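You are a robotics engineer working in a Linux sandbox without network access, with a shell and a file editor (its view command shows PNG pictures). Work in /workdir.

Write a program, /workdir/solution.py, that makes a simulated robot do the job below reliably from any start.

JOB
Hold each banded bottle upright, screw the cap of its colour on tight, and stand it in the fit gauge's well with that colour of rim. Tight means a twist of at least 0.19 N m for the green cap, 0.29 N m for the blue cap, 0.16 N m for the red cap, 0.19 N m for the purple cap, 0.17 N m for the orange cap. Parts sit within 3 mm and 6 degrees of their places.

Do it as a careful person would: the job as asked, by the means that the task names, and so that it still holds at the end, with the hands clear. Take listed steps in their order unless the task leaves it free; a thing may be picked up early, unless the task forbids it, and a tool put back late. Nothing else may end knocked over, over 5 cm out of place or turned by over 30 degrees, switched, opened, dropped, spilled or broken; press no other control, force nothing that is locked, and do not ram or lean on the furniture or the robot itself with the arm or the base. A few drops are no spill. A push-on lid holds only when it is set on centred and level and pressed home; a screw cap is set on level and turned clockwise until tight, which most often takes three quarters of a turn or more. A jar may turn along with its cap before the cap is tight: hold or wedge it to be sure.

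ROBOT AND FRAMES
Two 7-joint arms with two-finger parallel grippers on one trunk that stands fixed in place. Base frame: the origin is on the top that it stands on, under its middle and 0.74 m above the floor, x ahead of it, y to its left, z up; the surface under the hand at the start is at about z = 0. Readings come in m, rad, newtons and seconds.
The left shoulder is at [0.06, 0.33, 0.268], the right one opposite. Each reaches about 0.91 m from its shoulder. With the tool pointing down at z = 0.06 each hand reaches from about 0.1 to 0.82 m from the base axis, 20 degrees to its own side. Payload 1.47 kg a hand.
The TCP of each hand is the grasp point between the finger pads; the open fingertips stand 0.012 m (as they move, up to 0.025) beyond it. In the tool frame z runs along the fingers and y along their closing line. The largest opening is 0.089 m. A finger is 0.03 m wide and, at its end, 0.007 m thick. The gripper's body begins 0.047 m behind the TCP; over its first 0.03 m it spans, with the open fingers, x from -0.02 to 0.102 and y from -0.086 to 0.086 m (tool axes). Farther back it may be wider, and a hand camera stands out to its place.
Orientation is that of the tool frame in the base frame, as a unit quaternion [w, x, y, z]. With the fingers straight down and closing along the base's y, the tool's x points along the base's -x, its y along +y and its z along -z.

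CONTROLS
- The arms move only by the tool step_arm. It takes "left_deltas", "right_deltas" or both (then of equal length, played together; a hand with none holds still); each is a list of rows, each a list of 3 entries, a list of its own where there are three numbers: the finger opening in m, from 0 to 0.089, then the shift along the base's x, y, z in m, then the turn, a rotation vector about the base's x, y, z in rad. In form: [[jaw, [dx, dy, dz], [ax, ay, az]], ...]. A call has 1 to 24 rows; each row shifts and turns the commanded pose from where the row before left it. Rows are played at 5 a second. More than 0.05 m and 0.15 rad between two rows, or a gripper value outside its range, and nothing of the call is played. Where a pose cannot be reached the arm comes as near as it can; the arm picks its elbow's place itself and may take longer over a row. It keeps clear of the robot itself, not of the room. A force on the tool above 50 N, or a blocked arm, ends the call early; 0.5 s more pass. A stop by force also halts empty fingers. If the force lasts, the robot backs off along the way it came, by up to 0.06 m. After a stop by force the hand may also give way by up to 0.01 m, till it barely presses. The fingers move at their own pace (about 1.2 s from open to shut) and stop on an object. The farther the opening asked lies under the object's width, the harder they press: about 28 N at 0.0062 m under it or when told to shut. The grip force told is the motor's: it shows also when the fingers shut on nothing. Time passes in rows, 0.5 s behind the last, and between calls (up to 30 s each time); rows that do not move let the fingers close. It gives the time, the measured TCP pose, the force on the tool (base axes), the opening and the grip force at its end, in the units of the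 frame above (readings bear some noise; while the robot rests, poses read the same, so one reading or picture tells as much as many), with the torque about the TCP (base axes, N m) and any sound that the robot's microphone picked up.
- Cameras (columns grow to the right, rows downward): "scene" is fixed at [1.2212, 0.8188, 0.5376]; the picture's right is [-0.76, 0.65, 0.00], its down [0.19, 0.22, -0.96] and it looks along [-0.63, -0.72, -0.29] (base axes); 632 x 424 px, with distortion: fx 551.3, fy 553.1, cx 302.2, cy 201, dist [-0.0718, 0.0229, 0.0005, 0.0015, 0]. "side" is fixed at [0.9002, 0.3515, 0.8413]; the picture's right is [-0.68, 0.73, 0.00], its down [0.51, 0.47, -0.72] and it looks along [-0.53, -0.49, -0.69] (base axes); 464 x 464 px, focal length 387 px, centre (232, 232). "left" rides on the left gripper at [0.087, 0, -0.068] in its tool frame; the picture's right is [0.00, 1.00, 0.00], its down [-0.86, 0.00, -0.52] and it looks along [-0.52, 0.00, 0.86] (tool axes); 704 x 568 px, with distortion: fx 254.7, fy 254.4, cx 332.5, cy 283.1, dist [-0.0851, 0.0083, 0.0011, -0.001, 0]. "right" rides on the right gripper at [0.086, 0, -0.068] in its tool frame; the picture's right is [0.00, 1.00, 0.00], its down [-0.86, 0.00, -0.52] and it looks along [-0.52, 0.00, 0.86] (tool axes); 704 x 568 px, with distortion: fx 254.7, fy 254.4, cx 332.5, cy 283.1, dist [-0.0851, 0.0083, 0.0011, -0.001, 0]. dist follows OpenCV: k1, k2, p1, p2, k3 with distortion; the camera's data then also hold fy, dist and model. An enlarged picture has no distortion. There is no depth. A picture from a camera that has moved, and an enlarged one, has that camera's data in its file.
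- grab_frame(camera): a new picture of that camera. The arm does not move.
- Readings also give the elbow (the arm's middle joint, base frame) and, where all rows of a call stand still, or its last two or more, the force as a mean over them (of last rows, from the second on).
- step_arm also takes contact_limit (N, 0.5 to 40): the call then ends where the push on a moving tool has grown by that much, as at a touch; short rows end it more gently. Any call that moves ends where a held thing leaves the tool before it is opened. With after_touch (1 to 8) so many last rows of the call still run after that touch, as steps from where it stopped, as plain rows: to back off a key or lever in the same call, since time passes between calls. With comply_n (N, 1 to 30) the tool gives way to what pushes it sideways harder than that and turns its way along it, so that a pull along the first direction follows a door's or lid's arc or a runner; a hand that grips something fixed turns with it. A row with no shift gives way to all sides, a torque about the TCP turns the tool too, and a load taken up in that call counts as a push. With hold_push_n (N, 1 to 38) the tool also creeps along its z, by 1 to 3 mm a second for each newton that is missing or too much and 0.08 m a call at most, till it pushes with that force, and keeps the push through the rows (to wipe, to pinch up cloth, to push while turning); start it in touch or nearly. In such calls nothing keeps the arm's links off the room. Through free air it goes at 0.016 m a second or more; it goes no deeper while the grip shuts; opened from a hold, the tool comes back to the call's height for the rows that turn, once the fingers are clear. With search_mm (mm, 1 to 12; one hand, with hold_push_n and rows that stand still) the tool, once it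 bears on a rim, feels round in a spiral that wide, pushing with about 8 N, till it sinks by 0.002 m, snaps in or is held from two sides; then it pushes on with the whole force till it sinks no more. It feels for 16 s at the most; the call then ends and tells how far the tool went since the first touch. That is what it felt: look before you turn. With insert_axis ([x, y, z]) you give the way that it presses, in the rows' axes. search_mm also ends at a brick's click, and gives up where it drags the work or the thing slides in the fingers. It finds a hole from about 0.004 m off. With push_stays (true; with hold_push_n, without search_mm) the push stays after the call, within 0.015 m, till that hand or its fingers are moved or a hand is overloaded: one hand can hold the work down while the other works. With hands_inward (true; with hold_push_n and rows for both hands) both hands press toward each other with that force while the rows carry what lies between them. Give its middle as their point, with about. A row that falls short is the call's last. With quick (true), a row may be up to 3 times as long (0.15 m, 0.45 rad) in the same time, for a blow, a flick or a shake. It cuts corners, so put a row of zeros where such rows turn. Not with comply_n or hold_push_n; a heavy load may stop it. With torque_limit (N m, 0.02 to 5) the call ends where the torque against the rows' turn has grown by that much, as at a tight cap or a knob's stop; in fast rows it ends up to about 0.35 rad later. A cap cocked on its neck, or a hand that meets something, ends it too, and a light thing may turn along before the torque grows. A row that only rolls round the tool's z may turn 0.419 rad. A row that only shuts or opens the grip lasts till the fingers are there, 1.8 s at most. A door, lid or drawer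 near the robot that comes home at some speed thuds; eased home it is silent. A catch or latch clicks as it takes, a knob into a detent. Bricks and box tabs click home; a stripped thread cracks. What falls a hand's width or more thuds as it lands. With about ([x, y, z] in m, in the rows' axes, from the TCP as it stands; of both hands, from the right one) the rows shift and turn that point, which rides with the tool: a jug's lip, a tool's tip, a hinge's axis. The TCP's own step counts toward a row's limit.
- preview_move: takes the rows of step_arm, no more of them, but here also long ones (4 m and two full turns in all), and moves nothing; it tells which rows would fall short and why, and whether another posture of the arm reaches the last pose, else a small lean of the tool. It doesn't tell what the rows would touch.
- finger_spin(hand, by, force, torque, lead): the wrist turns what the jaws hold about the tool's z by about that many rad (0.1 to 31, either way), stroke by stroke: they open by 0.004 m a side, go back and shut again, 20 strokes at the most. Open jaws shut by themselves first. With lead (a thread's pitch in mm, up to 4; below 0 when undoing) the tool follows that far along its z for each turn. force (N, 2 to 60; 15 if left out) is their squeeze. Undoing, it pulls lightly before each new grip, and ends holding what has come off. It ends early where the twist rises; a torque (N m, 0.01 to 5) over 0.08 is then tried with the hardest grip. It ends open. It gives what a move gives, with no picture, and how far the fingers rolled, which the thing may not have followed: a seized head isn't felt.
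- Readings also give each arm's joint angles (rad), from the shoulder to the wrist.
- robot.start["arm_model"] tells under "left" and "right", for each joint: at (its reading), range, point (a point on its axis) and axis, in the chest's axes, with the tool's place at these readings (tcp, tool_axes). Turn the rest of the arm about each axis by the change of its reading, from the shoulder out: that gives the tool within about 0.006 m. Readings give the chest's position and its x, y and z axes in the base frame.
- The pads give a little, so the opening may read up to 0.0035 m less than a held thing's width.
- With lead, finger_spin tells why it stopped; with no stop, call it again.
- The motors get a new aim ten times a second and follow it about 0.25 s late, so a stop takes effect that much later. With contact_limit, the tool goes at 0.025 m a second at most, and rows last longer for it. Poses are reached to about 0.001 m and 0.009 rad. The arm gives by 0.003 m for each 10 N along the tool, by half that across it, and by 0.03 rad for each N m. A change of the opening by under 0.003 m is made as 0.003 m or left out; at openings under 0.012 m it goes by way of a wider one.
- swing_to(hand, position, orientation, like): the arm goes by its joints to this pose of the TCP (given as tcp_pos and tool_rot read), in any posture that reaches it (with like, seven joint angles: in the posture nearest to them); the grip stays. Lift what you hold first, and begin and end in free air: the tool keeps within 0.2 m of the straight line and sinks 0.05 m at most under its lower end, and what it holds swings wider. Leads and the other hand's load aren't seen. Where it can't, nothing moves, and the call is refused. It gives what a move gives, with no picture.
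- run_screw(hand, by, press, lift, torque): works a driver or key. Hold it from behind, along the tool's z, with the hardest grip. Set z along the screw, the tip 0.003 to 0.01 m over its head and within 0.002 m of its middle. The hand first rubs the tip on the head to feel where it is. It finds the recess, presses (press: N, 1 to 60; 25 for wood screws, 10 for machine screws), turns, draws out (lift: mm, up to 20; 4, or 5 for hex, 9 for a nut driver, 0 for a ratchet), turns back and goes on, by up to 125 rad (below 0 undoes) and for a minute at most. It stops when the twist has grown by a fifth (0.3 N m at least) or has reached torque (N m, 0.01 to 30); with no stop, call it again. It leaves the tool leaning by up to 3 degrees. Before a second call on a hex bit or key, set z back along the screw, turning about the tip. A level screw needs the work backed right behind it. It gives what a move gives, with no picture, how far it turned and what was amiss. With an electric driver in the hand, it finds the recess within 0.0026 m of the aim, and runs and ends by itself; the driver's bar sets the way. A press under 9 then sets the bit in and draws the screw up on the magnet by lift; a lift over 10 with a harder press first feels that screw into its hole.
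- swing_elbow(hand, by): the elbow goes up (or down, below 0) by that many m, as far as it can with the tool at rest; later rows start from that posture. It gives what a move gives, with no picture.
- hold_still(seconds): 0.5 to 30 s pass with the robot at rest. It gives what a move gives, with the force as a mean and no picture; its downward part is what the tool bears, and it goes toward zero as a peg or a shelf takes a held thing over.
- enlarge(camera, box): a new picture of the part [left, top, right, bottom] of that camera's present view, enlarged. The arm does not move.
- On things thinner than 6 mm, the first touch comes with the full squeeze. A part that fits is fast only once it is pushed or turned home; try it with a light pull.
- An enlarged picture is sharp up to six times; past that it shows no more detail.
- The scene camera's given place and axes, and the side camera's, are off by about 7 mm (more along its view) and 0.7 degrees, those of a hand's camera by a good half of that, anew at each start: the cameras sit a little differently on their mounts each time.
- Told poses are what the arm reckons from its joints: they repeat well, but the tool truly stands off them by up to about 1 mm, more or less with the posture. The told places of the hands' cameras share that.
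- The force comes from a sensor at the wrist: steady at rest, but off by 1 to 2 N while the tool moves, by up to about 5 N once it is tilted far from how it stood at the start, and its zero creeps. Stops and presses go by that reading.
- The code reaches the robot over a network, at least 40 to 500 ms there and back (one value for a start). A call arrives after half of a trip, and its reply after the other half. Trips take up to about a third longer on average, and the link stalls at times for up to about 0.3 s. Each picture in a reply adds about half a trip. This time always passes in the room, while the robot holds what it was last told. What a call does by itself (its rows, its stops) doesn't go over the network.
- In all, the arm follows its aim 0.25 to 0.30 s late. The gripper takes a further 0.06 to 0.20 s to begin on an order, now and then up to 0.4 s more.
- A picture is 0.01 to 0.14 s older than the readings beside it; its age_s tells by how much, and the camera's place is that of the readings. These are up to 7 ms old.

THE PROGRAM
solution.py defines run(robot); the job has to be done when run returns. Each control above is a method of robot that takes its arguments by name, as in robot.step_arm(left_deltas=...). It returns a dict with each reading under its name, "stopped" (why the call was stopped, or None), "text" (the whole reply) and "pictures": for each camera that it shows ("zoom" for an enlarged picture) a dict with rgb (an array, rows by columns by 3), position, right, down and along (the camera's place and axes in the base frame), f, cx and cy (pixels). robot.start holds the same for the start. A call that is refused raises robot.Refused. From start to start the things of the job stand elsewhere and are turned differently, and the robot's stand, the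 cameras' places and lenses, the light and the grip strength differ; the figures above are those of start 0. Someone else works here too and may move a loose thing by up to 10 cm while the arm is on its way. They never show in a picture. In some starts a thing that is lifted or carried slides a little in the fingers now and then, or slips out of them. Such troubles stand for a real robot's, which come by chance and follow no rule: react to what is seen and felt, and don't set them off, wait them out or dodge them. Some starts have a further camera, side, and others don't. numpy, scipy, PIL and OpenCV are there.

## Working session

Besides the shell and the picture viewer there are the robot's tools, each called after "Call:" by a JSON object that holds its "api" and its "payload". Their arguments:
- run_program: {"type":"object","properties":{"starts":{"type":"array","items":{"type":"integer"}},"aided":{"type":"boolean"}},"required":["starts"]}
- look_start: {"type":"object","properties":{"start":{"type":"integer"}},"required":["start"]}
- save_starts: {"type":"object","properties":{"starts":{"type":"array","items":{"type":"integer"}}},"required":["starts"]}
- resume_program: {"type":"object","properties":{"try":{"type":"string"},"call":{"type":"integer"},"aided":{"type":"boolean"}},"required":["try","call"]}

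Start 0 reads:
time: 0.0
left_tcp_pos: [0.5308, 0.0241, 0.2951]
left_tool_rot: [0.0, -0.001, 1.0, 0.0]
left_wrist_force: [0.0, 0.0, 0.0]
left_wrist_torque: [0.0, 0.0, 0.0]
left_finger_gap: 0.0888
left_grip_force: 0.1
left_joint angles: [0.162, 0.325, 0.51, 1.477, -0.159, 1.382, -2.461]
left_elbow: [0.191, 0.283, 0.5309]
right_tcp_pos: [0.4318, -0.3009, 0.2985]
right_tool_rot: [0.0, 0.001, 1.0, 0.0]
right_wrist_force: [0.0, 0.0, 0.0]
right_wrist_torque: [0.0, 0.0, 0.0]
right_finger_gap: 0.0888
right_grip_force: 0.2
right_joint angles: [1.412, -0.799, -0.953, 2.15, -0.625, 1.538, -2.48]
right_elbow: [0.0718, -0.5231, 0.4939]
chest position: [-0.0002, -0.0001, 0.2682]
chest axes: [[1.0, -0.0002, 0.0], [0.0002, 1.0, 0.0], [0.0, 0.0, 1.0]]
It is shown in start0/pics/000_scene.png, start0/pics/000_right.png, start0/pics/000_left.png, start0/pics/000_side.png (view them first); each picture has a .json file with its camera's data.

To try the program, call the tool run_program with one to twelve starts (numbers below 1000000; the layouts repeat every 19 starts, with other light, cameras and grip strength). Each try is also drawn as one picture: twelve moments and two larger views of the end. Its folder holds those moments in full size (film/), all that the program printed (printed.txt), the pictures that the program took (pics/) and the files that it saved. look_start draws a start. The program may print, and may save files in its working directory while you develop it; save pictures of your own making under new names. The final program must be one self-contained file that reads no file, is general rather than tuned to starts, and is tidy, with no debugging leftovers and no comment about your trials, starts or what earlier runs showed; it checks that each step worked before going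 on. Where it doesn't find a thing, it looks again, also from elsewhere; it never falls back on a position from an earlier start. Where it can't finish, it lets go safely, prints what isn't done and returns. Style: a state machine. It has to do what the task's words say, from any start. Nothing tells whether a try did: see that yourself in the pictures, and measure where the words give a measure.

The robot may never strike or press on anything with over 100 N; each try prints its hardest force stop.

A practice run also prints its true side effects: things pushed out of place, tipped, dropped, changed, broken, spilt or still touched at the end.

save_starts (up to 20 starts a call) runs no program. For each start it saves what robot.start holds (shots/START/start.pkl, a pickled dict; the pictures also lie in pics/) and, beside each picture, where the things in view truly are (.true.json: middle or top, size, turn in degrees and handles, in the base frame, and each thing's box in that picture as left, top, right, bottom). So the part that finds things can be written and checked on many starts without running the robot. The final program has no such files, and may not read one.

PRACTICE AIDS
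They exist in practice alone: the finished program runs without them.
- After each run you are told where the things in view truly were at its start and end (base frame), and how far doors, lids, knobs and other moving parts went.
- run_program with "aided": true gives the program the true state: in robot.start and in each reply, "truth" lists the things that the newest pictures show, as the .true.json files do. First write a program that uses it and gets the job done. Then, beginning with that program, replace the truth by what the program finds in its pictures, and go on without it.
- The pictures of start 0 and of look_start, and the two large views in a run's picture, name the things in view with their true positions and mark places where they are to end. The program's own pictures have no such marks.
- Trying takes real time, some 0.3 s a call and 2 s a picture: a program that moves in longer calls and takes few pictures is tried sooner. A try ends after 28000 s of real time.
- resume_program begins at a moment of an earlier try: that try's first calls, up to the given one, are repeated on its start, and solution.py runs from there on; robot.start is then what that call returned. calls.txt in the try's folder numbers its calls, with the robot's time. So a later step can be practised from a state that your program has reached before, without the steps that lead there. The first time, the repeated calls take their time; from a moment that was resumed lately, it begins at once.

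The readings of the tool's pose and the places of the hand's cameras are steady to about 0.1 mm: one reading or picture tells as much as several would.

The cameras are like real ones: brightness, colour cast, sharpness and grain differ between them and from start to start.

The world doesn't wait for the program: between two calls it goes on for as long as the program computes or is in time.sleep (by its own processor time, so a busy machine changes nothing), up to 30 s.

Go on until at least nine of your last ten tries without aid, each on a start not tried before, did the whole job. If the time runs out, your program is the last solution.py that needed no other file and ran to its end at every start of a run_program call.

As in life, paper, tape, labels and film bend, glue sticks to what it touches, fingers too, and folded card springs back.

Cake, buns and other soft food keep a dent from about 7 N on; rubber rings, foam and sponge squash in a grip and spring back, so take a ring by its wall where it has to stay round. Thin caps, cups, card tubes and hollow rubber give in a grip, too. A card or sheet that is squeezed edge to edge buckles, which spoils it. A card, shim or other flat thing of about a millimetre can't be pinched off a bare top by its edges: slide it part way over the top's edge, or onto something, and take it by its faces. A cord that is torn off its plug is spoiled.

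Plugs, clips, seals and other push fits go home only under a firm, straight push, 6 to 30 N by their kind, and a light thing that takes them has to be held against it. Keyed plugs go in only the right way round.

```bash
cd /workdir; ls -laR . | head -50; cat start0/pics/*.json; nproc; free -g; python3 -c "import cv2, scipy, numpy; print(cv2.__version__, scipy.__version__, numpy.__version__)"; python3 --version
```

```text
.:
total 16
drwxr-xr-x  4 agent agent 4096 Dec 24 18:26 .
drwxr-xr-x 22 root  root  4096 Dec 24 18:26 ..
drwxr-xr-x  2 agent agent 4096 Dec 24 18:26 pics
drwxr-xr-x  3 agent agent 4096 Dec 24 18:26 start0

./pics:
total 8
drwxr-xr-x 2 agent agent 4096 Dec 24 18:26 .
drwxr-xr-x 4 agent agent 4096 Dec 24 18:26 ..

./start0:
total 12
drwxr-xr-x 3 agent agent 4096 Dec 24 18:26 .
drwxr-xr-x 4 agent agent 4096 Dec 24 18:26 ..
drwxr-xr-x 2 agent agent 4096 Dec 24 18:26 pics

./start0/pics:
total 1724
drwxr-xr-x 2 agent agent   4096 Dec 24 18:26 .
drwxr-xr-x 3 agent agent   4096 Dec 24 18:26 ..
-rw-r--r-- 1 agent agent    271 Jan  1  1970 000_left.json
-rw-r--r-- 1 agent agent 522558 Jan  1  1970 000_left.png
-rw-r--r-- 1 agent agent    275 Jan  1  1970 000_right.json
-rw-r--r-- 1 agent agent 485872 Jan  1  1970 000_right.png
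-rw-r--r-- 1 agent agent    276 Jan  1  1970 000_scene.json
-rw-r--r-- 1 agent agent 393641 Jan  1  1970 000_scene.png
-rw-r--r-- 1 agent agent    197 Jan  1  1970 000_side.json
-rw-r--r-- 1 agent agent 328069 Jan  1  1970 000_side.png
{"position": [0.444, 0.0246, 0.3626], "right": [-0.0005, 1.0, -0.0001], "down": [0.855, 0.0005, 0.5187], "along": [0.5187, 0.0002, -0.855], "f": 254.7, "cx": 332.5, "cy": 283.1, "fy": 254.4, "dist": [-0.0851, 0.0083, 0.0011, -0.001, 0], "model": "radial", "age_s": 0.044}{"position": [0.3455, -0.3004, 0.3658], "right": [0.0014, 1.0, 0.0004], "down": [0.8552, -0.0014, 0.5184], "along": [0.5184, -0.0004, -0.8552], "f": 254.7, "cx": 332.5, "cy": 283.1, "fy": 254.4, "dist": [-0.0851, 0.0083, 0.0011, -0.001, 0], "model": "radial", "age_s": 0.033}{"position": [1.2212, 0.8188, 0.5376], "right": [-0.7566, 0.6538, 0.0], "down": [0.1885, 0.2181, -0.9575], "along": [-0.6261, -0.7245, -0.2883], "f": 551.3, "cx": 302.2, "cy": 201.0, "fy": 553.1, "dist": [-0.0718, 0.0229, 0.0005, 0.0015, 0], "model": "radial", "age_s": 0.049}{"position": [0.9002, 0.3515, 0.8413], "right": [-0.6791, 0.734, 0.0], "down": [0.5091, 0.4711, -0.7203], "along": [-0.5287, -0.4892, -0.6936], "f": 387.2, "cx": 232.0, "cy": 232.0, "age_s": 0.068}2
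               total        used        free      shared  buff/cache   available
Mem:               3           0           3           0           0           3
Swap:              0           0           0
4.12.0 1.16.1 2.3.5
Python 3.13.15
```

View /workdir/start0/pics/000_scene.png

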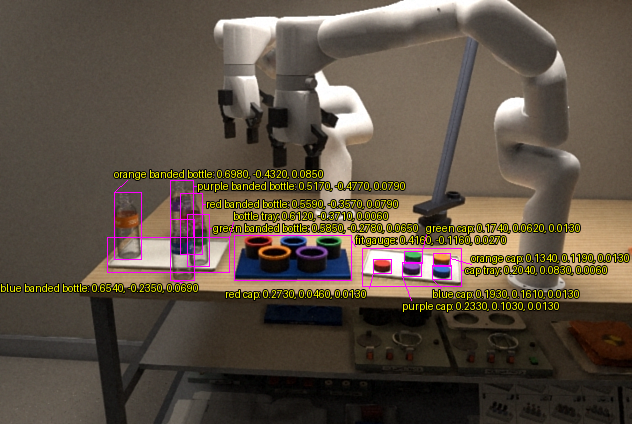

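View /workdir/start0/pics/000_right.png

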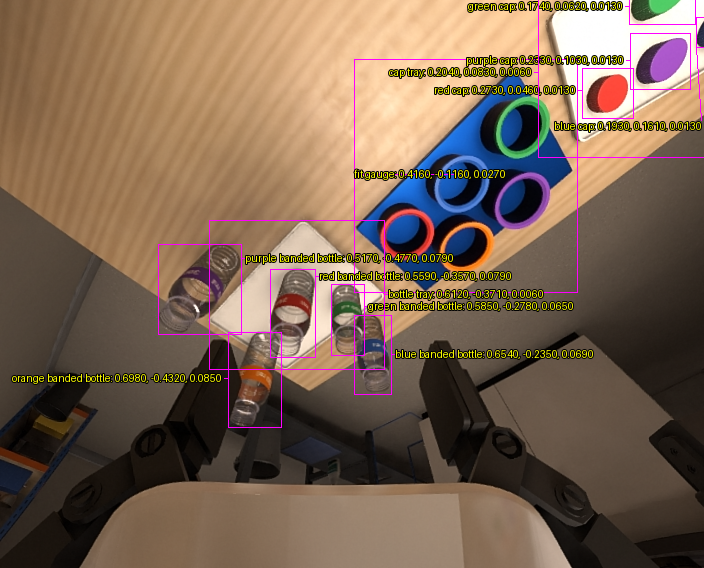

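View /workdir/start0/pics/000_left.png

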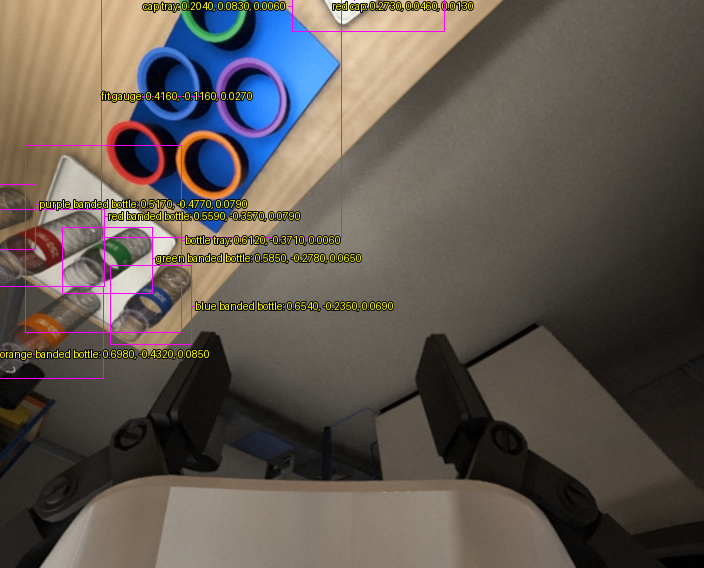

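View /workdir/start0/pics/000_side.png

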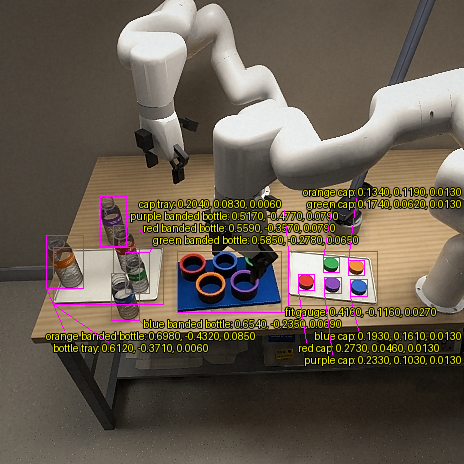

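Call:
{"api": "save_starts", "payload": {"starts": [0,1,2,3,4,5,6,7,8,9,10,11,12,13,14,15,16,17,18]}}

```text
shots/0: start.pkl, pics/000_scene.true.json, pics/000_right.true.json, pics/000_left.true.json, pics/000_side.true.json
shots/1: start.pkl, pics/000_scene.true.json, pics/000_right.true.json, pics/000_left.true.json, pics/000_side.true.json
shots/2: start.pkl, pics/000_scene.true.json, pics/000_right.true.json, pics/000_left.true.json, pics/000_side.true.json
shots/3: start.pkl, pics/000_scene.true.json, pics/000_right.true.json, pics/000_left.true.json, pics/000_side.true.json
shots/4: start.pkl, pics/000_scene.true.json, pics/000_right.true.json, pics/000_left.true.json, pics/000_side.true.json
shots/5: start.pkl, pics/000_scene.true.json, pics/000_right.true.json, pics/000_left.true.json, pics/000_side.true.json
shots/6: start.pkl, pics/000_scene.true.json, pics/000_right.true.json, pics/000_left.true.json, pics/000_side.true.json
shots/7: start.pkl, pics/000_scene.true.json, pics/000_right.true.json, pics/000_left.true.json, pics/000_side.true.json
shots/8: start.pkl, pics/000_scene.true.json, pics/000_right.true.json, pics/000_left.true.json, pics/000_side.true.json
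shots/9: start.pkl, pics/000_scene.true.json, pics/000_right.true.json, pics/000_left.true.json, pics/000_side.true.json
shots/10: start.pkl, pics/000_scene.true.json, pics/000_right.true.json, pics/000_left.true.json, pics/000_side.true.json
shots/11: start.pkl, pics/000_scene.true.json, pics/000_right.true.json, pics/000_left.true.json, pics/000_side.true.json
shots/12: start.pkl, pics/000_scene.true.json, pics/000_right.true.json, pics/000_left.true.json, pics/000_side.true.json
shots/13: start.pkl, pics/000_scene.true.json, pics/000_right.true.json, pics/000_left.true.json, pics/000_side.true.json
shots/14: start.pkl, pics/000_scene.true.json, pics/000_right.true.json, pics/000_left.true.json, pics/000_side.true.json
shots/15: start.pkl, pics/000_scene.true.json, pics/000_right.true.json, pics/000_left.true.json, pics/000_side.true.json
shots/16: start.pkl, pics/000_scene.true.json, pics/000_right.true.json, pics/000_left.true.json, pics/000_side.true.json
shots/17: start.pkl, pics/000_scene.true.json, pics/000_right.true.json, pics/000_left.true.json, pics/000_side.true.json
shots/18: start.pkl, pics/000_scene.true.json, pics/000_right.true.json, pics/000_left.true.json, pics/000_side.true.json
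```

```bash
cd /workdir; ls shots/0 shots/0/pics; cat shots/0/pics/000_scene.true.json; echo; python3 -c "
import pickle, numpy as np
d=pickle.load(open('shots/0/start.pkl','rb'))
def show(d,ind=0):
    for k,v in d.items():
        if isinstance(v,dict): print(' '*ind,k); show(v,ind+2)
        elif isinstance(v,np.ndarray): print(' '*ind,k,v.shape, v if v.size<20 else '')
        else: print(' '*ind,k,v)
show(d)
"
```

```text
shots/0:
pics
start.pkl

shots/0/pics:
000_left.json
000_left.png
000_left.true.json
000_right.json
000_right.png
000_right.true.json
000_scene.json
000_scene.png
000_scene.true.json
000_side.json
000_side.png
000_side.true.json
{"time_s": 0.0, "things": [{"name": "fit gauge", "centre": [0.416, -0.116, 0.027], "size": [0.27, 0.164, 0.054], "yaw": -41.0, "tilt": 0, "foot_top_z": [0.0, 0.054], "box": [234, 235, 351, 280]}, {"name": "green banded bottle", "centre": [0.585, -0.278, 0.065], "size": [0.047, 0.047, 0.122], "yaw": 135.0, "tilt": 0, "foot_top_z": [0.004, 0.126], "box": [187, 214, 209, 266]}, {"name": "blue banded bottle", "centre": [0.654, -0.235, 0.069], "size": [0.05, 0.05, 0.138], "yaw": -125.0, "tilt": 0, "foot_top_z": [0.0, 0.138], "box": [170, 219, 194, 280]}, {"name": "red banded bottle", "centre": [0.559, -0.357, 0.079], "size": [0.053, 0.053, 0.15], "yaw": -41.0, "tilt": 0, "foot_top_z": [0.004, 0.154], "box": [180, 193, 202, 254]}, {"name": "purple banded bottle", "centre": [0.517, -0.477, 0.079], "size": [0.056, 0.056, 0.158], "yaw": 174.0, "tilt": 0, "foot_top_z": [0.0, 0.158], "box": [170, 180, 193, 237]}, {"name": "orange banded bottle", "centre": [0.698, -0.432, 0.085], "size": [0.058, 0.058, 0.162], "yaw": -32.0, "tilt": 0, "foot_top_z": [0.004, 0.166], "box": [114, 192, 141, 259]}, {"name": "green cap", "centre": [0.174,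 0.062, 0.013], "size": [0.042, 0.042, 0.018], "yaw": 35.0, "tilt": 0, "foot_top_z": [0.004, 0.022], "box": [404, 251, 422, 263]}, {"name": "blue cap", "centre": [0.193, 0.161, 0.013], "size": [0.042, 0.042, 0.018], "yaw": 35.0, "tilt": 0, "foot_top_z": [0.004, 0.022], "box": [432, 265, 451, 279]}, {"name": "red cap", "centre": [0.273, 0.046, 0.013], "size": [0.042, 0.042, 0.018], "yaw": 35.0, "tilt": 0, "foot_top_z": [0.004, 0.022], "box": [373, 259, 391, 273]}, {"name": "purple cap", "centre": [0.233, 0.103, 0.013], "size": [0.042, 0.042, 0.018], "yaw": 35.0, "tilt": 0, "foot_top_z": [0.004, 0.022], "box": [402, 262, 421, 276]}, {"name": "orange cap", "centre": [0.134, 0.119, 0.013], "size": [0.042, 0.042, 0.018], "yaw": 35.0, "tilt": 0, "foot_top_z": [0.004, 0.022], "box": [433, 253, 450, 266]}, {"name": "bottle tray", "centre": [0.612, -0.371, 0.006], "size": [0.27, 0.19, 0.011], "yaw": 135.0, "tilt": 0, "foot_top_z": [0.0, 0.011], "box": [107, 237, 229, 272]}, {"name": "cap tray", "centre": [0.204, 0.083, 0.006], "size": [0.23, 0.16, 0.011], "yaw": 125.0, "tilt": 0, "foot_top_z": [0.0, 0.011], "box": [362, 248, 461, 286]}]}
 stopped None
 text time: 0.0
left_tcp_pos: [0.5308, 0.0241, 0.2951]
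left_tool_rot: [0.0, -0.001, 1.0, 0.0]
left_wrist_force: [0.0, 0.0, 0.0]
left_wrist_torque: [0.0, 0.0, 0.0]
left_finger_gap: 0.0888
left_grip_force: 0.1
left_joint angles: [0.162, 0.325, 0.51, 1.477, -0.159, 1.382, -2.461]
left_elbow: [0.191, 0.283, 0.5309]
right_tcp_pos: [0.4318, -0.3009, 0.2985]
right_tool_rot: [0.0, 0.001, 1.0, 0.0]
right_wrist_force: [0.0, 0.0, 0.0]
right_wrist_torque: [0.0, 0.0, 0.0]
right_finger_gap: 0.0888
right_grip_force: 0.2
right_joint angles: [1.412, -0.799, -0.953, 2.15, -0.625, 1.538, -2.48]
right_elbow: [0.0718, -0.5231, 0.4939]
chest position: [-0.0002, -0.0001, 0.2682]
chest axes: [[1.0, -0.0002, 0.0], [0.0002, 1.0, 0.0], [0.0, 0.0, 1.0]]
 time 0.0
 left_tcp_pos [0.5308, 0.0241, 0.2951]
 left_tool_rot [0.0, -0.001, 1.0, 0.0]
 left_wrist_force [0.0, 0.0, 0.0]
 left_wrist_torque [0.0, 0.0, 0.0]
 left_finger_gap 0.0888
 left_grip_force 0.1
 left_joint angles [0.162, 0.325, 0.51, 1.477, -0.159, 1.382, -2.461]
 left_elbow [0.191, 0.283, 0.5309]
 right_tcp_pos [0.4318, -0.3009, 0.2985]
 right_tool_rot [0.0, 0.001, 1.0, 0.0]
 right_wrist_force [0.0, 0.0, 0.0]
 right_wrist_torque [0.0, 0.0, 0.0]
 right_finger_gap 0.0888
 right_grip_force 0.2
 right_joint angles [1.412, -0.799, -0.953, 2.15, -0.625, 1.538, -2.48]
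 right_elbow [0.0718, -0.5231, 0.4939]
 chest position [-0.0002, -0.0001, 0.2682]
 chest axes [[1.0, -0.0002, 0.0], [0.0002, 1.0, 0.0], [0.0, 0.0, 1.0]]
 pictures
   scene
     position (3,) [1.2212 0.8188 0.5376]
     right (3,) [-0.7566  0.6538  0.    ]
     down (3,) [ 0.1885  0.2181 -0.9575]
     along (3,) [-0.6261 -0.7245 -0.2883]
     f 551.3
     cx 302.2
     cy 201.0
     fy 553.1
     dist (5,) [-0.0718  0.0229  0.0005  0.0015  0.    ]
     model radial
     age_s 0.049
     rgb (424, 632, 3) 
   right
     position (3,) [ 0.3455 -0.3004  0.3658]
     right (3,) [1.4e-03 1.0e+00 4.0e-04]
     down (3,) [ 0.8552 -0.0014  0.5184]
     along (3,) [ 5.184e-01 -4.000e-04 -8.552e-01]
     f 254.7
     cx 332.5
     cy 283.1
     fy 254.4
     dist (5,) [-0.0851  0.0083  0.0011 -0.001   0.    ]
     model radial
     age_s 0.033
     rgb (568, 704, 3) 
   left
     position (3,) [0.444  0.0246 0.3626]
     right (3,) [-5.e-04  1.e+00 -1.e-04]
     down (3,) [8.550e-01 5.000e-04 5.187e-01]
     along (3,) [ 5.187e-01  2.000e-04 -8.550e-01]
     f 254.7
     cx 332.5
     cy 283.1
     fy 254.4
     dist (5,) [-0.0851  0.0083  0.0011 -0.001   0.    ]
     model radial
     age_s 0.044
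     rgb (568, 704, 3) 
   side
     position (3,) [0.9002 0.3515 0.8413]
     right (3,) [-0.6791  0.734   0.    ]
     down (3,) [ 0.5091  0.4711 -0.7203]
     along (3,) [-0.5287 -0.4892 -0.6936]
     f 387.2
     cx 232.0
     cy 232.0
     age_s 0.068
     rgb (464, 464, 3) 
 arm_model
   left
     at [0.16179, 0.32393, 0.50946, 1.47707, -0.15865, 1.38143, -2.46144]
     range [[-3.05433, 3.05433], [-2.02458, 2.05949], [-3.05433, 3.05433], [-0.05236, 3.15905], [-3.05433, 3.05433], [-1.65806, 3.10669], [-3.05433, 3.05433]]
     point [[0.06, 0.33, 0.0], [0.06, 0.33, 0.0], [0.152, 0.315, 0.2778], [0.1908, 0.2827, 0.2632], [0.4715, 0.0719, 0.274], [0.4715, 0.0719, 0.274], [0.5306, 0.0242, 0.177]]
     axis [[0.0, 0.0, -1.0], [0.1612, 0.9869, 0.0], [-0.3141, 0.0513, -0.948], [0.597, 0.7871, -0.1552], [-0.7644, 0.6168, 0.1879], [0.628, 0.7782, 0.0], [-0.0002, 0.0002, 1.0]]
     slides [False, False, False, False, False, False, False]
     tcp [0.5307, 0.0242, 0.0272]
     tool_axes [[-1.0, -0.0012, -0.0002], [-0.0012, 1.0, -0.0002], [0.0002, -0.0002, -1.0]]
   right
     at [1.41162, -0.79988, -0.95225, 2.15042, -0.6243, 1.53694, -2.47959]
     range [[-3.05433, 3.05433], [-2.02458, 2.05949], [-3.05433, 3.05433], [-0.05236, 3.15905], [-3.05433, 3.05433], [-1.65806, 3.10669], [-3.05433, 3.05433]]
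     point [[0.06, -0.33, 0.0], [0.06, -0.33, 0.0], [0.0267, -0.5375, 0.2042], [0.0723, -0.5233, 0.226], [0.372, -0.3477, 0.2773], [0.372, -0.3477, 0.2773], [0.432, -0.301, 0.1803]]
     axis [[0.0, 0.0, 1.0], [-0.9873, 0.1586, 0.0], [-0.1137, -0.7082, 0.6968], [-0.4825, 0.6525, 0.5844], [0.7889, 0.6135, -0.0337], [-0.6139, 0.7894, 0.0001], [0.0001, 0.0002, -1.0]]
     slides [False, False, False, False, False, False, False]
     tcp [0.432, -0.3009, 0.0305]
     tool_axes [[-1.0, 0.0011, -0.0001], [0.0011, 1.0, 0.0002], [0.0001, 0.0002, -1.0]]
```

```bash
cd /workdir; cat > survey.py <<'E'
import json,pickle,glob,sys,numpy as np
for s in range(19):
    d=pickle.load(open(f'shots/{s}/start.pkl','rb'))
    T={}
    for f in glob.glob(f'shots/{s}/pics/*.true.json'):
        for t in json.load(open(f))['things']: T[t['name']]=t
    print('==',s,list(d['pictures']),d['left_tcp_pos'],d['right_tcp_pos'],d['left_tool_rot'],d['right_tool_rot'],d['chest position'],d['chest axes'][0], d['arm_model']['left']['point'][0], d['pictures']['scene']['position'])
    for n,t in sorted(T.items(), key=lambda x:x[0].split()[-1]):
        print('   ',n,t['centre'],t['size'],t['yaw'],t['foot_top_z'])
E
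python3 survey.py | head -150
```

```text
== 0 ['scene', 'right', 'left', 'side'] [0.5308, 0.0241, 0.2951] [0.4318, -0.3009, 0.2985] [0.0, -0.001, 1.0, 0.0] [0.0, 0.001, 1.0, 0.0] [-0.0002, -0.0001, 0.2682] [1.0, -0.0002, 0.0] [0.06, 0.33, 0.0] [1.2212 0.8188 0.5376]
    green banded bottle [0.585, -0.278, 0.065] [0.047, 0.047, 0.122] 135.0 [0.004, 0.126]
    blue banded bottle [0.654, -0.235, 0.069] [0.05, 0.05, 0.138] -125.0 [0.0, 0.138]
    red banded bottle [0.559, -0.357, 0.079] [0.053, 0.053, 0.15] -41.0 [0.004, 0.154]
    purple banded bottle [0.517, -0.477, 0.079] [0.056, 0.056, 0.158] 174.0 [0.0, 0.158]
    orange banded bottle [0.698, -0.432, 0.085] [0.058, 0.058, 0.162] -32.0 [0.004, 0.166]
    green cap [0.174, 0.062, 0.013] [0.042, 0.042, 0.018] 35.0 [0.004, 0.022]
    blue cap [0.193, 0.161, 0.013] [0.042, 0.042, 0.018] 35.0 [0.004, 0.022]
    red cap [0.273, 0.046, 0.013] [0.042, 0.042, 0.018] 35.0 [0.004, 0.022]
    purple cap [0.233, 0.103, 0.013] [0.042, 0.042, 0.018] 35.0 [0.004, 0.022]
    orange cap [0.134, 0.119, 0.013] [0.042, 0.042, 0.018] 35.0 [0.004, 0.022]
    fit gauge [0.416, -0.116, 0.027] [0.27, 0.164, 0.054] -41.0 [0.0, 0.054]
    bottle tray [0.612, -0.371, 0.006] [0.27, 0.19, 0.011] 135.0 [0.0, 0.011]
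    cap tray [0.204, 0.083, 0.006] [0.23, 0.16, 0.011] 125.0 [0.0, 0.011]
== 1 ['scene', 'right', 'left', 'side'] [0.4622, 0.0244, 0.2828] [0.4569, -0.4617, 0.3354] [-0.001, 0.0, 1.0, 0.0] [0.0, 0.0, 1.0, 0.0] [0.0, -0.0, 0.2681] [1.0, -0.0002, 0.0] [0.06, 0.33, 0.0] [1.1692 0.3534 0.327 ]
    green banded bottle [0.585, -0.278, 0.065] [0.047, 0.047, 0.122] 135.0 [0.004, 0.126]
    blue banded bottle [0.706, -0.381, 0.073] [0.05, 0.05, 0.138] -64.0 [0.004, 0.142]
    red banded bottle [0.664, -0.245, 0.075] [0.053, 0.053, 0.15] 49.0 [0.0, 0.15]
    purple banded bottle [0.538, -0.384, 0.083] [0.056, 0.056, 0.158] -75.0 [0.004, 0.162]
    orange banded bottle [0.642, -0.474, 0.085] [0.058, 0.058, 0.162] 146.0 [0.004, 0.166]
    green cap [0.156, 0.064, 0.013] [0.042, 0.042, 0.018] 55.0 [0.004, 0.022]
    blue cap [0.14, 0.163, 0.013] [0.042, 0.042, 0.018] 55.0 [0.004, 0.022]
    red cap [0.255, 0.082, 0.013] [0.042, 0.042, 0.018] 55.0 [0.004, 0.022]
    purple cap [0.197, 0.122, 0.013] [0.042, 0.042, 0.018] 55.0 [0.004, 0.022]
    orange cap [0.099, 0.104, 0.013] [0.042, 0.042, 0.018] 55.0 [0.004, 0.022]
    fit gauge [0.349, -0.199, 0.027] [0.27, 0.164, 0.054] 120.0 [0.0, 0.054]
    bottle tray [0.612, -0.371, 0.006] [0.27, 0.19, 0.011] 135.0 [0.0, 0.011]
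    cap tray [0.177, 0.093, 0.006] [0.23, 0.16, 0.011] 145.0 [0.0, 0.011]
== 2 ['scene', 'right', 'left', 'side'] [0.5517, 0.0315, 0.2816] [0.4115, -0.3507, 0.2591] [-0.001, 0.0, 1.0, 0.0] [0.002, 0.001, 1.0, -0.001] [-0.0, -0.0, 0.2679] [1.0, -0.0002, 0.0] [0.06, 0.33, 0.0] [1.2509 0.2167 0.4044]
    green banded bottle [0.585, -0.278, 0.065] [0.047, 0.047, 0.122] 135.0 [0.004, 0.126]
    blue banded bottle [0.551, -0.393, 0.073] [0.05, 0.05, 0.138] -59.0 [0.004, 0.142]
    red banded bottle [0.705, -0.41, 0.079] [0.053, 0.053, 0.15] 1.0 [0.004, 0.154]
    purple banded bottle [0.451, -0.417, 0.079] [0.056, 0.056, 0.158] -89.0 [0.0, 0.158]
    orange banded bottle [0.633, -0.472, 0.085] [0.058, 0.058, 0.162] -3.0 [0.004, 0.166]
    green cap [0.171, 0.05, 0.013] [0.042, 0.042, 0.018] 57.0 [0.004, 0.022]
    blue cap [0.151, 0.148, 0.013] [0.042, 0.042, 0.018] 57.0 [0.004, 0.022]
    red cap [0.269, 0.072, 0.013] [0.042, 0.042, 0.018] 57.0 [0.004, 0.022]
    purple cap [0.21, 0.11, 0.013] [0.042, 0.042, 0.018] 57.0 [0.004, 0.022]
    orange cap [0.113, 0.087, 0.013] [0.042, 0.042, 0.018] 57.0 [0.004, 0.022]
    fit gauge [0.38, -0.167, 0.027] [0.27, 0.164, 0.054] 147.0 [0.0, 0.054]
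    bottle tray [0.612, -0.371, 0.006] [0.27, 0.19, 0.011] 135.0 [0.0, 0.011]
== 3 ['scene', 'right', 'left', 'side'] [0.4627, -0.0098, 0.3017] [0.3372, -0.3166, 0.358] [0.0, 0.0, 1.0, 0.0] [0.001, -0.001, 1.0, 0.0] [-0.0, 0.0001, 0.2681] [1.0, -0.0002, 0.0] [0.06, 0.33, 0.0] [1.1207 0.085  0.5589]
    green banded bottle [0.545, -0.245, 0.065] [0.047, 0.047, 0.122] 136.0 [0.004, 0.126]
    blue banded bottle [0.465, -0.433, 0.069] [0.05, 0.05, 0.138] 131.0 [0.0, 0.138]
    red banded bottle [0.573, -0.387, 0.079] [0.053, 0.053, 0.15] 167.0 [0.004, 0.154]
    purple banded bottle [0.494, -0.311, 0.083] [0.056, 0.056, 0.158] 126.0 [0.004, 0.162]
    orange banded bottle [0.536, -0.479, 0.081] [0.058, 0.058, 0.162] -165.0 [0.0, 0.162]
    green cap [0.128, 0.07, 0.013] [0.042, 0.042, 0.018] 38.0 [0.004, 0.022]
    blue cap [0.141, 0.169, 0.013] [0.042, 0.042, 0.018] 38.0 [0.004, 0.022]
    red cap [0.227, 0.059, 0.013] [0.042, 0.042, 0.018] 38.0 [0.004, 0.022]
    purple cap [0.184, 0.114, 0.013] [0.042, 0.042, 0.018] 38.0 [0.004, 0.022]
    orange cap [0.085, 0.125, 0.013] [0.042, 0.042, 0.018] 38.0 [0.004, 0.022]
    fit gauge [0.363, -0.114, 0.027] [0.27, 0.164, 0.054] 87.0 [0.0, 0.054]
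    bottle tray [0.574, -0.338, 0.006] [0.27, 0.19, 0.011] 136.0 [0.0, 0.011]
    cap tray [0.156, 0.092, 0.006] [0.23, 0.16, 0.011] 128.0 [0.0, 0.011]
== 4 ['scene', 'right', 'left', 'side'] [0.4624, 0.0184, 0.2808] [0.3862, -0.3756, 0.2917] [-0.001, -0.001, 1.0, 0.0] [0.0, 0.0, 1.0, 0.0] [0.0001, -0.0, 0.2678] [1.0, -0.0002, 0.0] [0.06, 0.33, 0.0] [0.9868 0.8698 0.7005]
    green banded bottle [0.652, -0.334, 0.065] [0.047, 0.047, 0.122] 137.0 [0.004, 0.126]
    blue banded bottle [0.776, -0.45, 0.073] [0.05, 0.05, 0.138] 137.0 [0.004, 0.142]
    red banded bottle [0.72, -0.376, 0.079] [0.053, 0.053, 0.15] -95.0 [0.004, 0.154]
    purple banded bottle [0.539, -0.507, 0.079] [0.056, 0.056, 0.158] 22.0 [0.0, 0.158]
    orange banded bottle [0.713, -0.537, 0.085] [0.058, 0.058, 0.162] -116.0 [0.004, 0.166]
    green cap [0.209, -0.005, 0.013] [0.042, 0.042, 0.018] 38.0 [0.004, 0.022]
    blue cap [0.223, 0.094, 0.013] [0.042, 0.042, 0.018] 38.0 [0.004, 0.022]
    red cap [0.309, -0.016, 0.013] [0.042, 0.042, 0.018] 38.0 [0.004, 0.022]
    purple cap [0.266, 0.039, 0.013] [0.042, 0.042, 0.018] 38.0 [0.004, 0.022]
    orange cap [0.166, 0.05, 0.013] [0.042, 0.042, 0.018] 38.0 [0.004, 0.022]
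    fit gauge [0.425, -0.237, 0.027] [0.27, 0.164, 0.054] 15.0 [0.0, 0.054]
    cap tray [0.238, 0.017, 0.006] [0.23, 0.16, 0.011] 128.0 [0.0, 0.011]
    bottle tray [0.682, -0.426, 0.006] [0.27, 0.19, 0.011] 137.0 [0.0, 0.011]
== 5 ['scene', 'right', 'left', 'side'] [0.4628, -0.0148, 0.2725] [0.4233, -0.4598, 0.2621] [0.0, 0.0, 1.0, 0.0] [0.0, 0.0, 1.0, 0.0] [-0.0001, -0.0001, 0.268] [1.0, -0.0002, 0.0] [0.06, 0.33, 0.0] [0.964  0.5255 0.3637]
    green banded bottle [0.673, -0.325, 0.065] [0.047, 0.047, 0.122] 128.0 [0.004, 0.126]
    blue banded bottle [0.791, -0.458, 0.073] [0.05, 0.05, 0.138] 1.0 [0.004, 0.142]
    red banded bottle [0.725, -0.393, 0.079] [0.053, 0.053, 0.15] 128.0 [0.004, 0.154]
    purple banded bottle [0.528, -0.486, 0.079] [0.056, 0.056, 0.158] -89.0 [0.0, 0.158]
    orange banded bottle [0.661, -0.434, 0.085] [0.058, 0.058, 0.162] -59.0 [0.004, 0.166]
    green cap [0.246, -0.022, 0.013] [0.042, 0.042, 0.018] 53.0 [0.004, 0.022]
    blue cap [0.232, 0.078, 0.013] [0.042, 0.042, 0.018] 53.0 [0.004, 0.022]
    red cap [0.345, -0.006, 0.013] [0.042, 0.042, 0.018] 53.0 [0.004, 0.022]
    purple cap [0.289, 0.036, 0.013] [0.042, 0.042, 0.018] 53.0 [0.004, 0.022]
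    orange cap [0.19, 0.02, 0.013] [0.042, 0.042, 0.018] 53.0 [0.004, 0.022]
    fit gauge [0.444, -0.235, 0.027] [0.27, 0.164, 0.054] -120.0 [0.0, 0.054]
    cap tray [0.267, 0.007, 0.006] [0.23, 0.16, 0.011] 143.0 [0.0, 0.011]
    bottle tray [0.688, -0.421, 0.006] [0.27, 0.19, 0.011] 128.0 [0.0, 0.011]
== 6 ['scene', 'right', 'left', 'side'] [0.5011, 0.0052, 0.2491] [0.2605, -0.6763, 0.2762] [0.0, 0.0, 1.0, 0.0] [0.0, 0.0, 1.0, 0.0] [-0.0, -0.0001, 0.2679] [1.0, -0.0002, 0.0] [0.06, 0.33, 0.0] [ 0.7631 -0.9799  0.3697]
    green banded bottle [0.585, -0.278, 0.065] [0.047, 0.047, 0.122] 135.0 [0.004, 0.126]
    blue banded bottle [0.687, -0.402, 0.073] [0.05, 0.05, 0.138] 36.0 [0.004, 0.142]
    red banded bottle [0.726, -0.313, 0.075] [0.053, 0.053, 0.15] 45.0 [0.0, 0.15]
    purple banded bottle [0.575, -0.404, 0.083] [0.056, 0.056, 0.158] -149.0 [0.004, 0.162]
    orange banded bottle [0.478, -0.437, 0.081] [0.058, 0.058, 0.162] 26.0 [0.0, 0.162]
    green cap [0.167, 0.064, 0.013] [0.042, 0.042, 0.018] 38.0 [0.004, 0.022]
    blue cap [0.182, 0.163, 0.013] [0.042, 0.042, 0.018] 38.0 [0.004, 0.022]
    red cap [0.267, 0.052, 0.013] [0.042, 0.042, 0.018] 38.0 [0.004, 0.022]
    purple cap [0.224, 0.108, 0.013] [0.042, 0.042, 0.018] 38.0 [0.004, 0.022]
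    orange cap [0.125, 0.119, 0.013] [0.042, 0.042, 0.018] 38.0 [0.004, 0.022]
    fit gauge [0.369, -0.105, 0.027] [0.27, 0.164, 0.054] 39.0 [0.0, 0.054]
    cap tray [0.196, 0.086, 0.006] [0.23, 0.16, 0.011] 128.0 [0.0, 0.011]
== 7 ['scene', 'right', 'left', 'side'] [0.4989, 0.0312, 0.2764] [0.4424, -0.497, 0.2823] [0.0, 0.0, 1.0, 0.0] [0.0, 0.001, 1.0, -0.002] [-0.0001, 0.0, 0.268] [1.0, -0.0002, 0.0] [0.06, 0.33, 0.0] [0.6886 0.7186 0.4762]
    green banded bottle [0.521, -0.192, 0.065] [0.047, 0.047, 0.122] 134.0 [0.004, 0.126]
    blue banded bottle [0.516, -0.466, 0.069] [0.05, 0.05, 0.138] 43.0 [0.0, 0.138]
    red banded bottle [0.491, -0.279, 0.079] [0.053, 0.053, 0.15] 129.0 [0.004, 0.154]
    purple banded bottle [0.39, -0.342, 0.079] [0.056, 0.056, 0.158] -18.0 [0.0, 0.158]
    orange banded bottle [0.594, -0.379, 0.085] [0.058, 0.058, 0.162] 139.0 [0.004, 0.166]
    green cap [0.105, 0.097, 0.013] [0.042, 0.042, 0.018] 57.0 [0.004, 0.022]
    blue cap [0.084, 0.195, 0.013] [0.042, 0.042, 0.018] 57.0 [0.004, 0.022]
    red cap [0.202, 0.12, 0.013] [0.042, 0.042, 0.018] 57.0 [0.004, 0.022]
    purple cap [0.143, 0.157, 0.013] [0.042, 0.042, 0.018] 57.0 [0.004, 0.022]
    orange cap [0.046, 0.134, 0.013] [0.042, 0.042, 0.018] 57.0 [0.004, 0.022]
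    fit gauge [0.301, -0.109, 0.027] [0.27, 0.164, 0.054] 11.0 [0.0, 0.054]
    bottle tray [0.546, -0.286, 0.006] [0.27, 0.19, 0.011] 134.0 [0.0, 0.011]
== 8 ['scene', 'right', 'left', 'side'] [0.4588, 0.0601, 0.2486] [0.4604, -0.4099, 0.2869] [0.0, 0.0, 1.0, 0.0] [0.0, -0.001, 1.0, -0.001] [0.0002, 0.0, 0.2679] [1.0, -0.0002, 0.0] [0.06, 0.33, 0.0] [0.9499 0.6043 0.3806]
    green banded bottle [0.585, -0.278, 0.065] [0.047, 0.047, 0.122] 135.0 [0.004, 0.126]
    blue banded bottle [0.65, -0.315, 0.073] [0.05, 0.05, 0.138] -132.0 [0.004, 0.142]
    red banded bottle [0.494, -0.449, 0.075] [0.053, 0.053, 0.15] 35.0 [0.0, 0.15]
    purple banded bottle [0.568, -0.533, 0.079] [0.056, 0.056, 0.158] 95.0 [0.0, 0.158]
    orange banded bottle [0.566, -0.364, 0.085] [0.058, 0.058, 0.162] 118.0 [0.004, 0.166]
    green cap [0.201, 0.044, 0.013] [0.042, 0.042, 0.018] 35.0 [0.004, 0.022]
    blue cap [0.22, 0.142, 0.013] [0.042, 0.042, 0.018] 35.0 [0.004, 0.022]
    red cap [0.3, 0.027, 0.013] [0.042, 0.042, 0.018] 35.0 [0.004, 0.022]
    purple cap [0.26, 0.085, 0.013] [0.042, 0.042, 0.018] 35.0 [0.004, 0.022]
    orange cap [0.161, 0.101, 0.013] [0.042, 0.042, 0.018] 35.0 [0.004, 0.022]
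    fit gauge [0.391, -0.178, 0.027] [0.27, 0.164, 0.054] 73.0 [0.0, 0.054]
    bottle tray [0.612, -0.371, 0.006] [0.27, 0.19, 0.011] 135.0 [0.0, 0.011]
    cap tray [0.23, 0.064, 0.006] [0.23, 0.16, 0.011] 125.0 [0.0, 0.011]
== 9 ['scene', 'right', 'left', 'side'] [0.4922, 0.0277, 0.3466] [0.3878, -0.339, 0.3306] [0.001, 0.001, 1.0, 0.001] [0.001, 0.001, 1.0, 0.0] [-0.0002, -0.0, 0.2679] [1.0, -0.0002, 0.0] [0.06, 0.33, 0.0] [0.5999 0.6748 0.547 ]
    green banded bottle [0.479, -0.172, 0.065] [0.047, 0.047, 0.122] 135.0 [0.004, 0.126]
    blue banded bottle [0.379, -0.347, 0.069] [0.05, 0.05, 0.138] 100.0 [0.0, 0.138]
    red banded bottle [0.612, -0.196, 0.075] [0.053, 0.053, 0.15] -54.0 [0.0, 0.15]
    purple banded bottle [0.43, -0.239, 0.083] [0.056, 0.056, 0.158] 65.0 [0.004, 0.162]
    orange banded bottle [0.575, -0.326, 0.085] [0.058, 0.058, 0.162] 99.0 [0.004, 0.166]
    green cap [0.113, 0.106, 0.013] [0.042, 0.042, 0.018] 50.0 [0.004, 0.022]
    blue cap [0.106, 0.206, 0.013] [0.042, 0.042, 0.018] 50.0 [0.004, 0.022]
    red cap [0.213, 0.115, 0.013] [0.042, 0.042, 0.018] 50.0 [0.004, 0.022]
    purple cap [0.16, 0.161, 0.013] [0.042, 0.042, 0.018] 50.0 [0.004, 0.022]
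    orange cap [0.06, 0.151, 0.013] [0.042, 0.042, 0.018] 50.0 [0.004, 0.022]
    fit gauge [0.272, -0.12, 0.027] [0.27, 0.164, 0.054] 57.0 [0.0, 0.054]
    bottle tray [0.506, -0.265, 0.006] [0.27, 0.19, 0.011] 135.0 [0.0, 0.011]
== 10 ['scene', 'right', 'left', 'side'] [0.5287, -0.0026, 0.2551] [0.307, -0.4765, 0.2632] [0.0, -0.001, 1.0, 0.001] [0.0, 0.0, 1.0, 0.0] [-0.0001, 0.0, 0.2681] [1.0, -0.0002, 0.0] [0.06, 0.33, 0.0] [ 1.3506 -0.4833  0.411 ]
    green banded bottle [0.726, -0.419, 0.065] [0.047, 0.047, 0.122] 135.0 [0.004, 0.126]
    blue banded bottle [0.797, -0.585, 0.073] [0.05, 0.05, 0.138] 44.0 [0.004, 0.142]
    red banded bottle [0.894, -0.479, 0.075] [0.053, 0.053, 0.15] 43.0 [0.0, 0.15]
    purple banded bottle [0.64, -0.604, 0.079] [0.056, 0.056, 0.158] 148.0 [0.0, 0.158]
    orange banded bottle [0.747, -0.512, 0.085] [0.058, 0.058, 0.162] 75.0 [0.004, 0.166]
    green cap [0.285, -0.084, 0.013] [0.042, 0.042, 0.018] 54.0 [0.004, 0.022]
    blue cap [0.271, 0.016, 0.013] [0.042, 0.042, 0.018] 54.0 [0.004, 0.022]
    red cap [0.384, -0.067, 0.013] [0.042, 0.042, 0.018] 54.0 [0.004, 0.022]
    purple cap [0.328, -0.026, 0.013] [0.042, 0.042, 0.018] 54.0 [0.004, 0.022]
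    orange cap [0.229, -0.042, 0.013] [0.042, 0.042, 0.018] 54.0 [0.004, 0.022]
    fit gauge [0.566, -0.293, 0.027] [0.27, 0.164, 0.054] 51.0 [0.0, 0.054]
    cap tray [0.306, -0.055, 0.006] [0.23, 0.16, 0.011] 144.0 [0.0, 0.011]
== 11 ['scene', 'right', 'left', 'side'] [0.4587, -0.0629, 0.2272] [0.4342, -0.4711, 0.2675] [0.0, 0.0, 1.0, 0.0] [0.0, 0.0, 1.0, 0.0] [0.0, -0.0002, 0.2679] [1.0, -0.0002, 0.0] [0.06, 0.33, 0.0] [0.8634 0.5513 0.3589]
```

```bash
cd /workdir; cat > mont.py <<'E'
import cv2,sys,numpy as np
def mont(files,out,cols,scale=1.0):
    ims=[cv2.imread(f) for f in files]
    h=max(i.shape[0] for i in ims); w=max(i.shape[1] for i in ims)
    rows=(len(ims)+cols-1)//cols
    M=np.zeros((rows*h,cols*w,3),np.uint8)
    for k,i in enumerate(ims):
        M[k//cols*h:k//cols*h+i.shape[0],k%cols*w:k%cols*w+i.shape[1]]=i
    if scale!=1: M=cv2.resize(M,None,fx=scale,fy=scale,interpolation=cv2.INTER_AREA if scale<1 else cv2.INTER_CUBIC)
    cv2.imwrite(out,M)
if __name__=='__main__':
    mont(sys.argv[4:],sys.argv[1],int(sys.argv[2]),float(sys.argv[3]))
E
mkdir -p v; python3 mont.py v/scenes.png 4 0.75 $(for i in $(seq 0 18); do echo shots/$i/pics/000_scene.png; done)
```

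```text
(no output)
```

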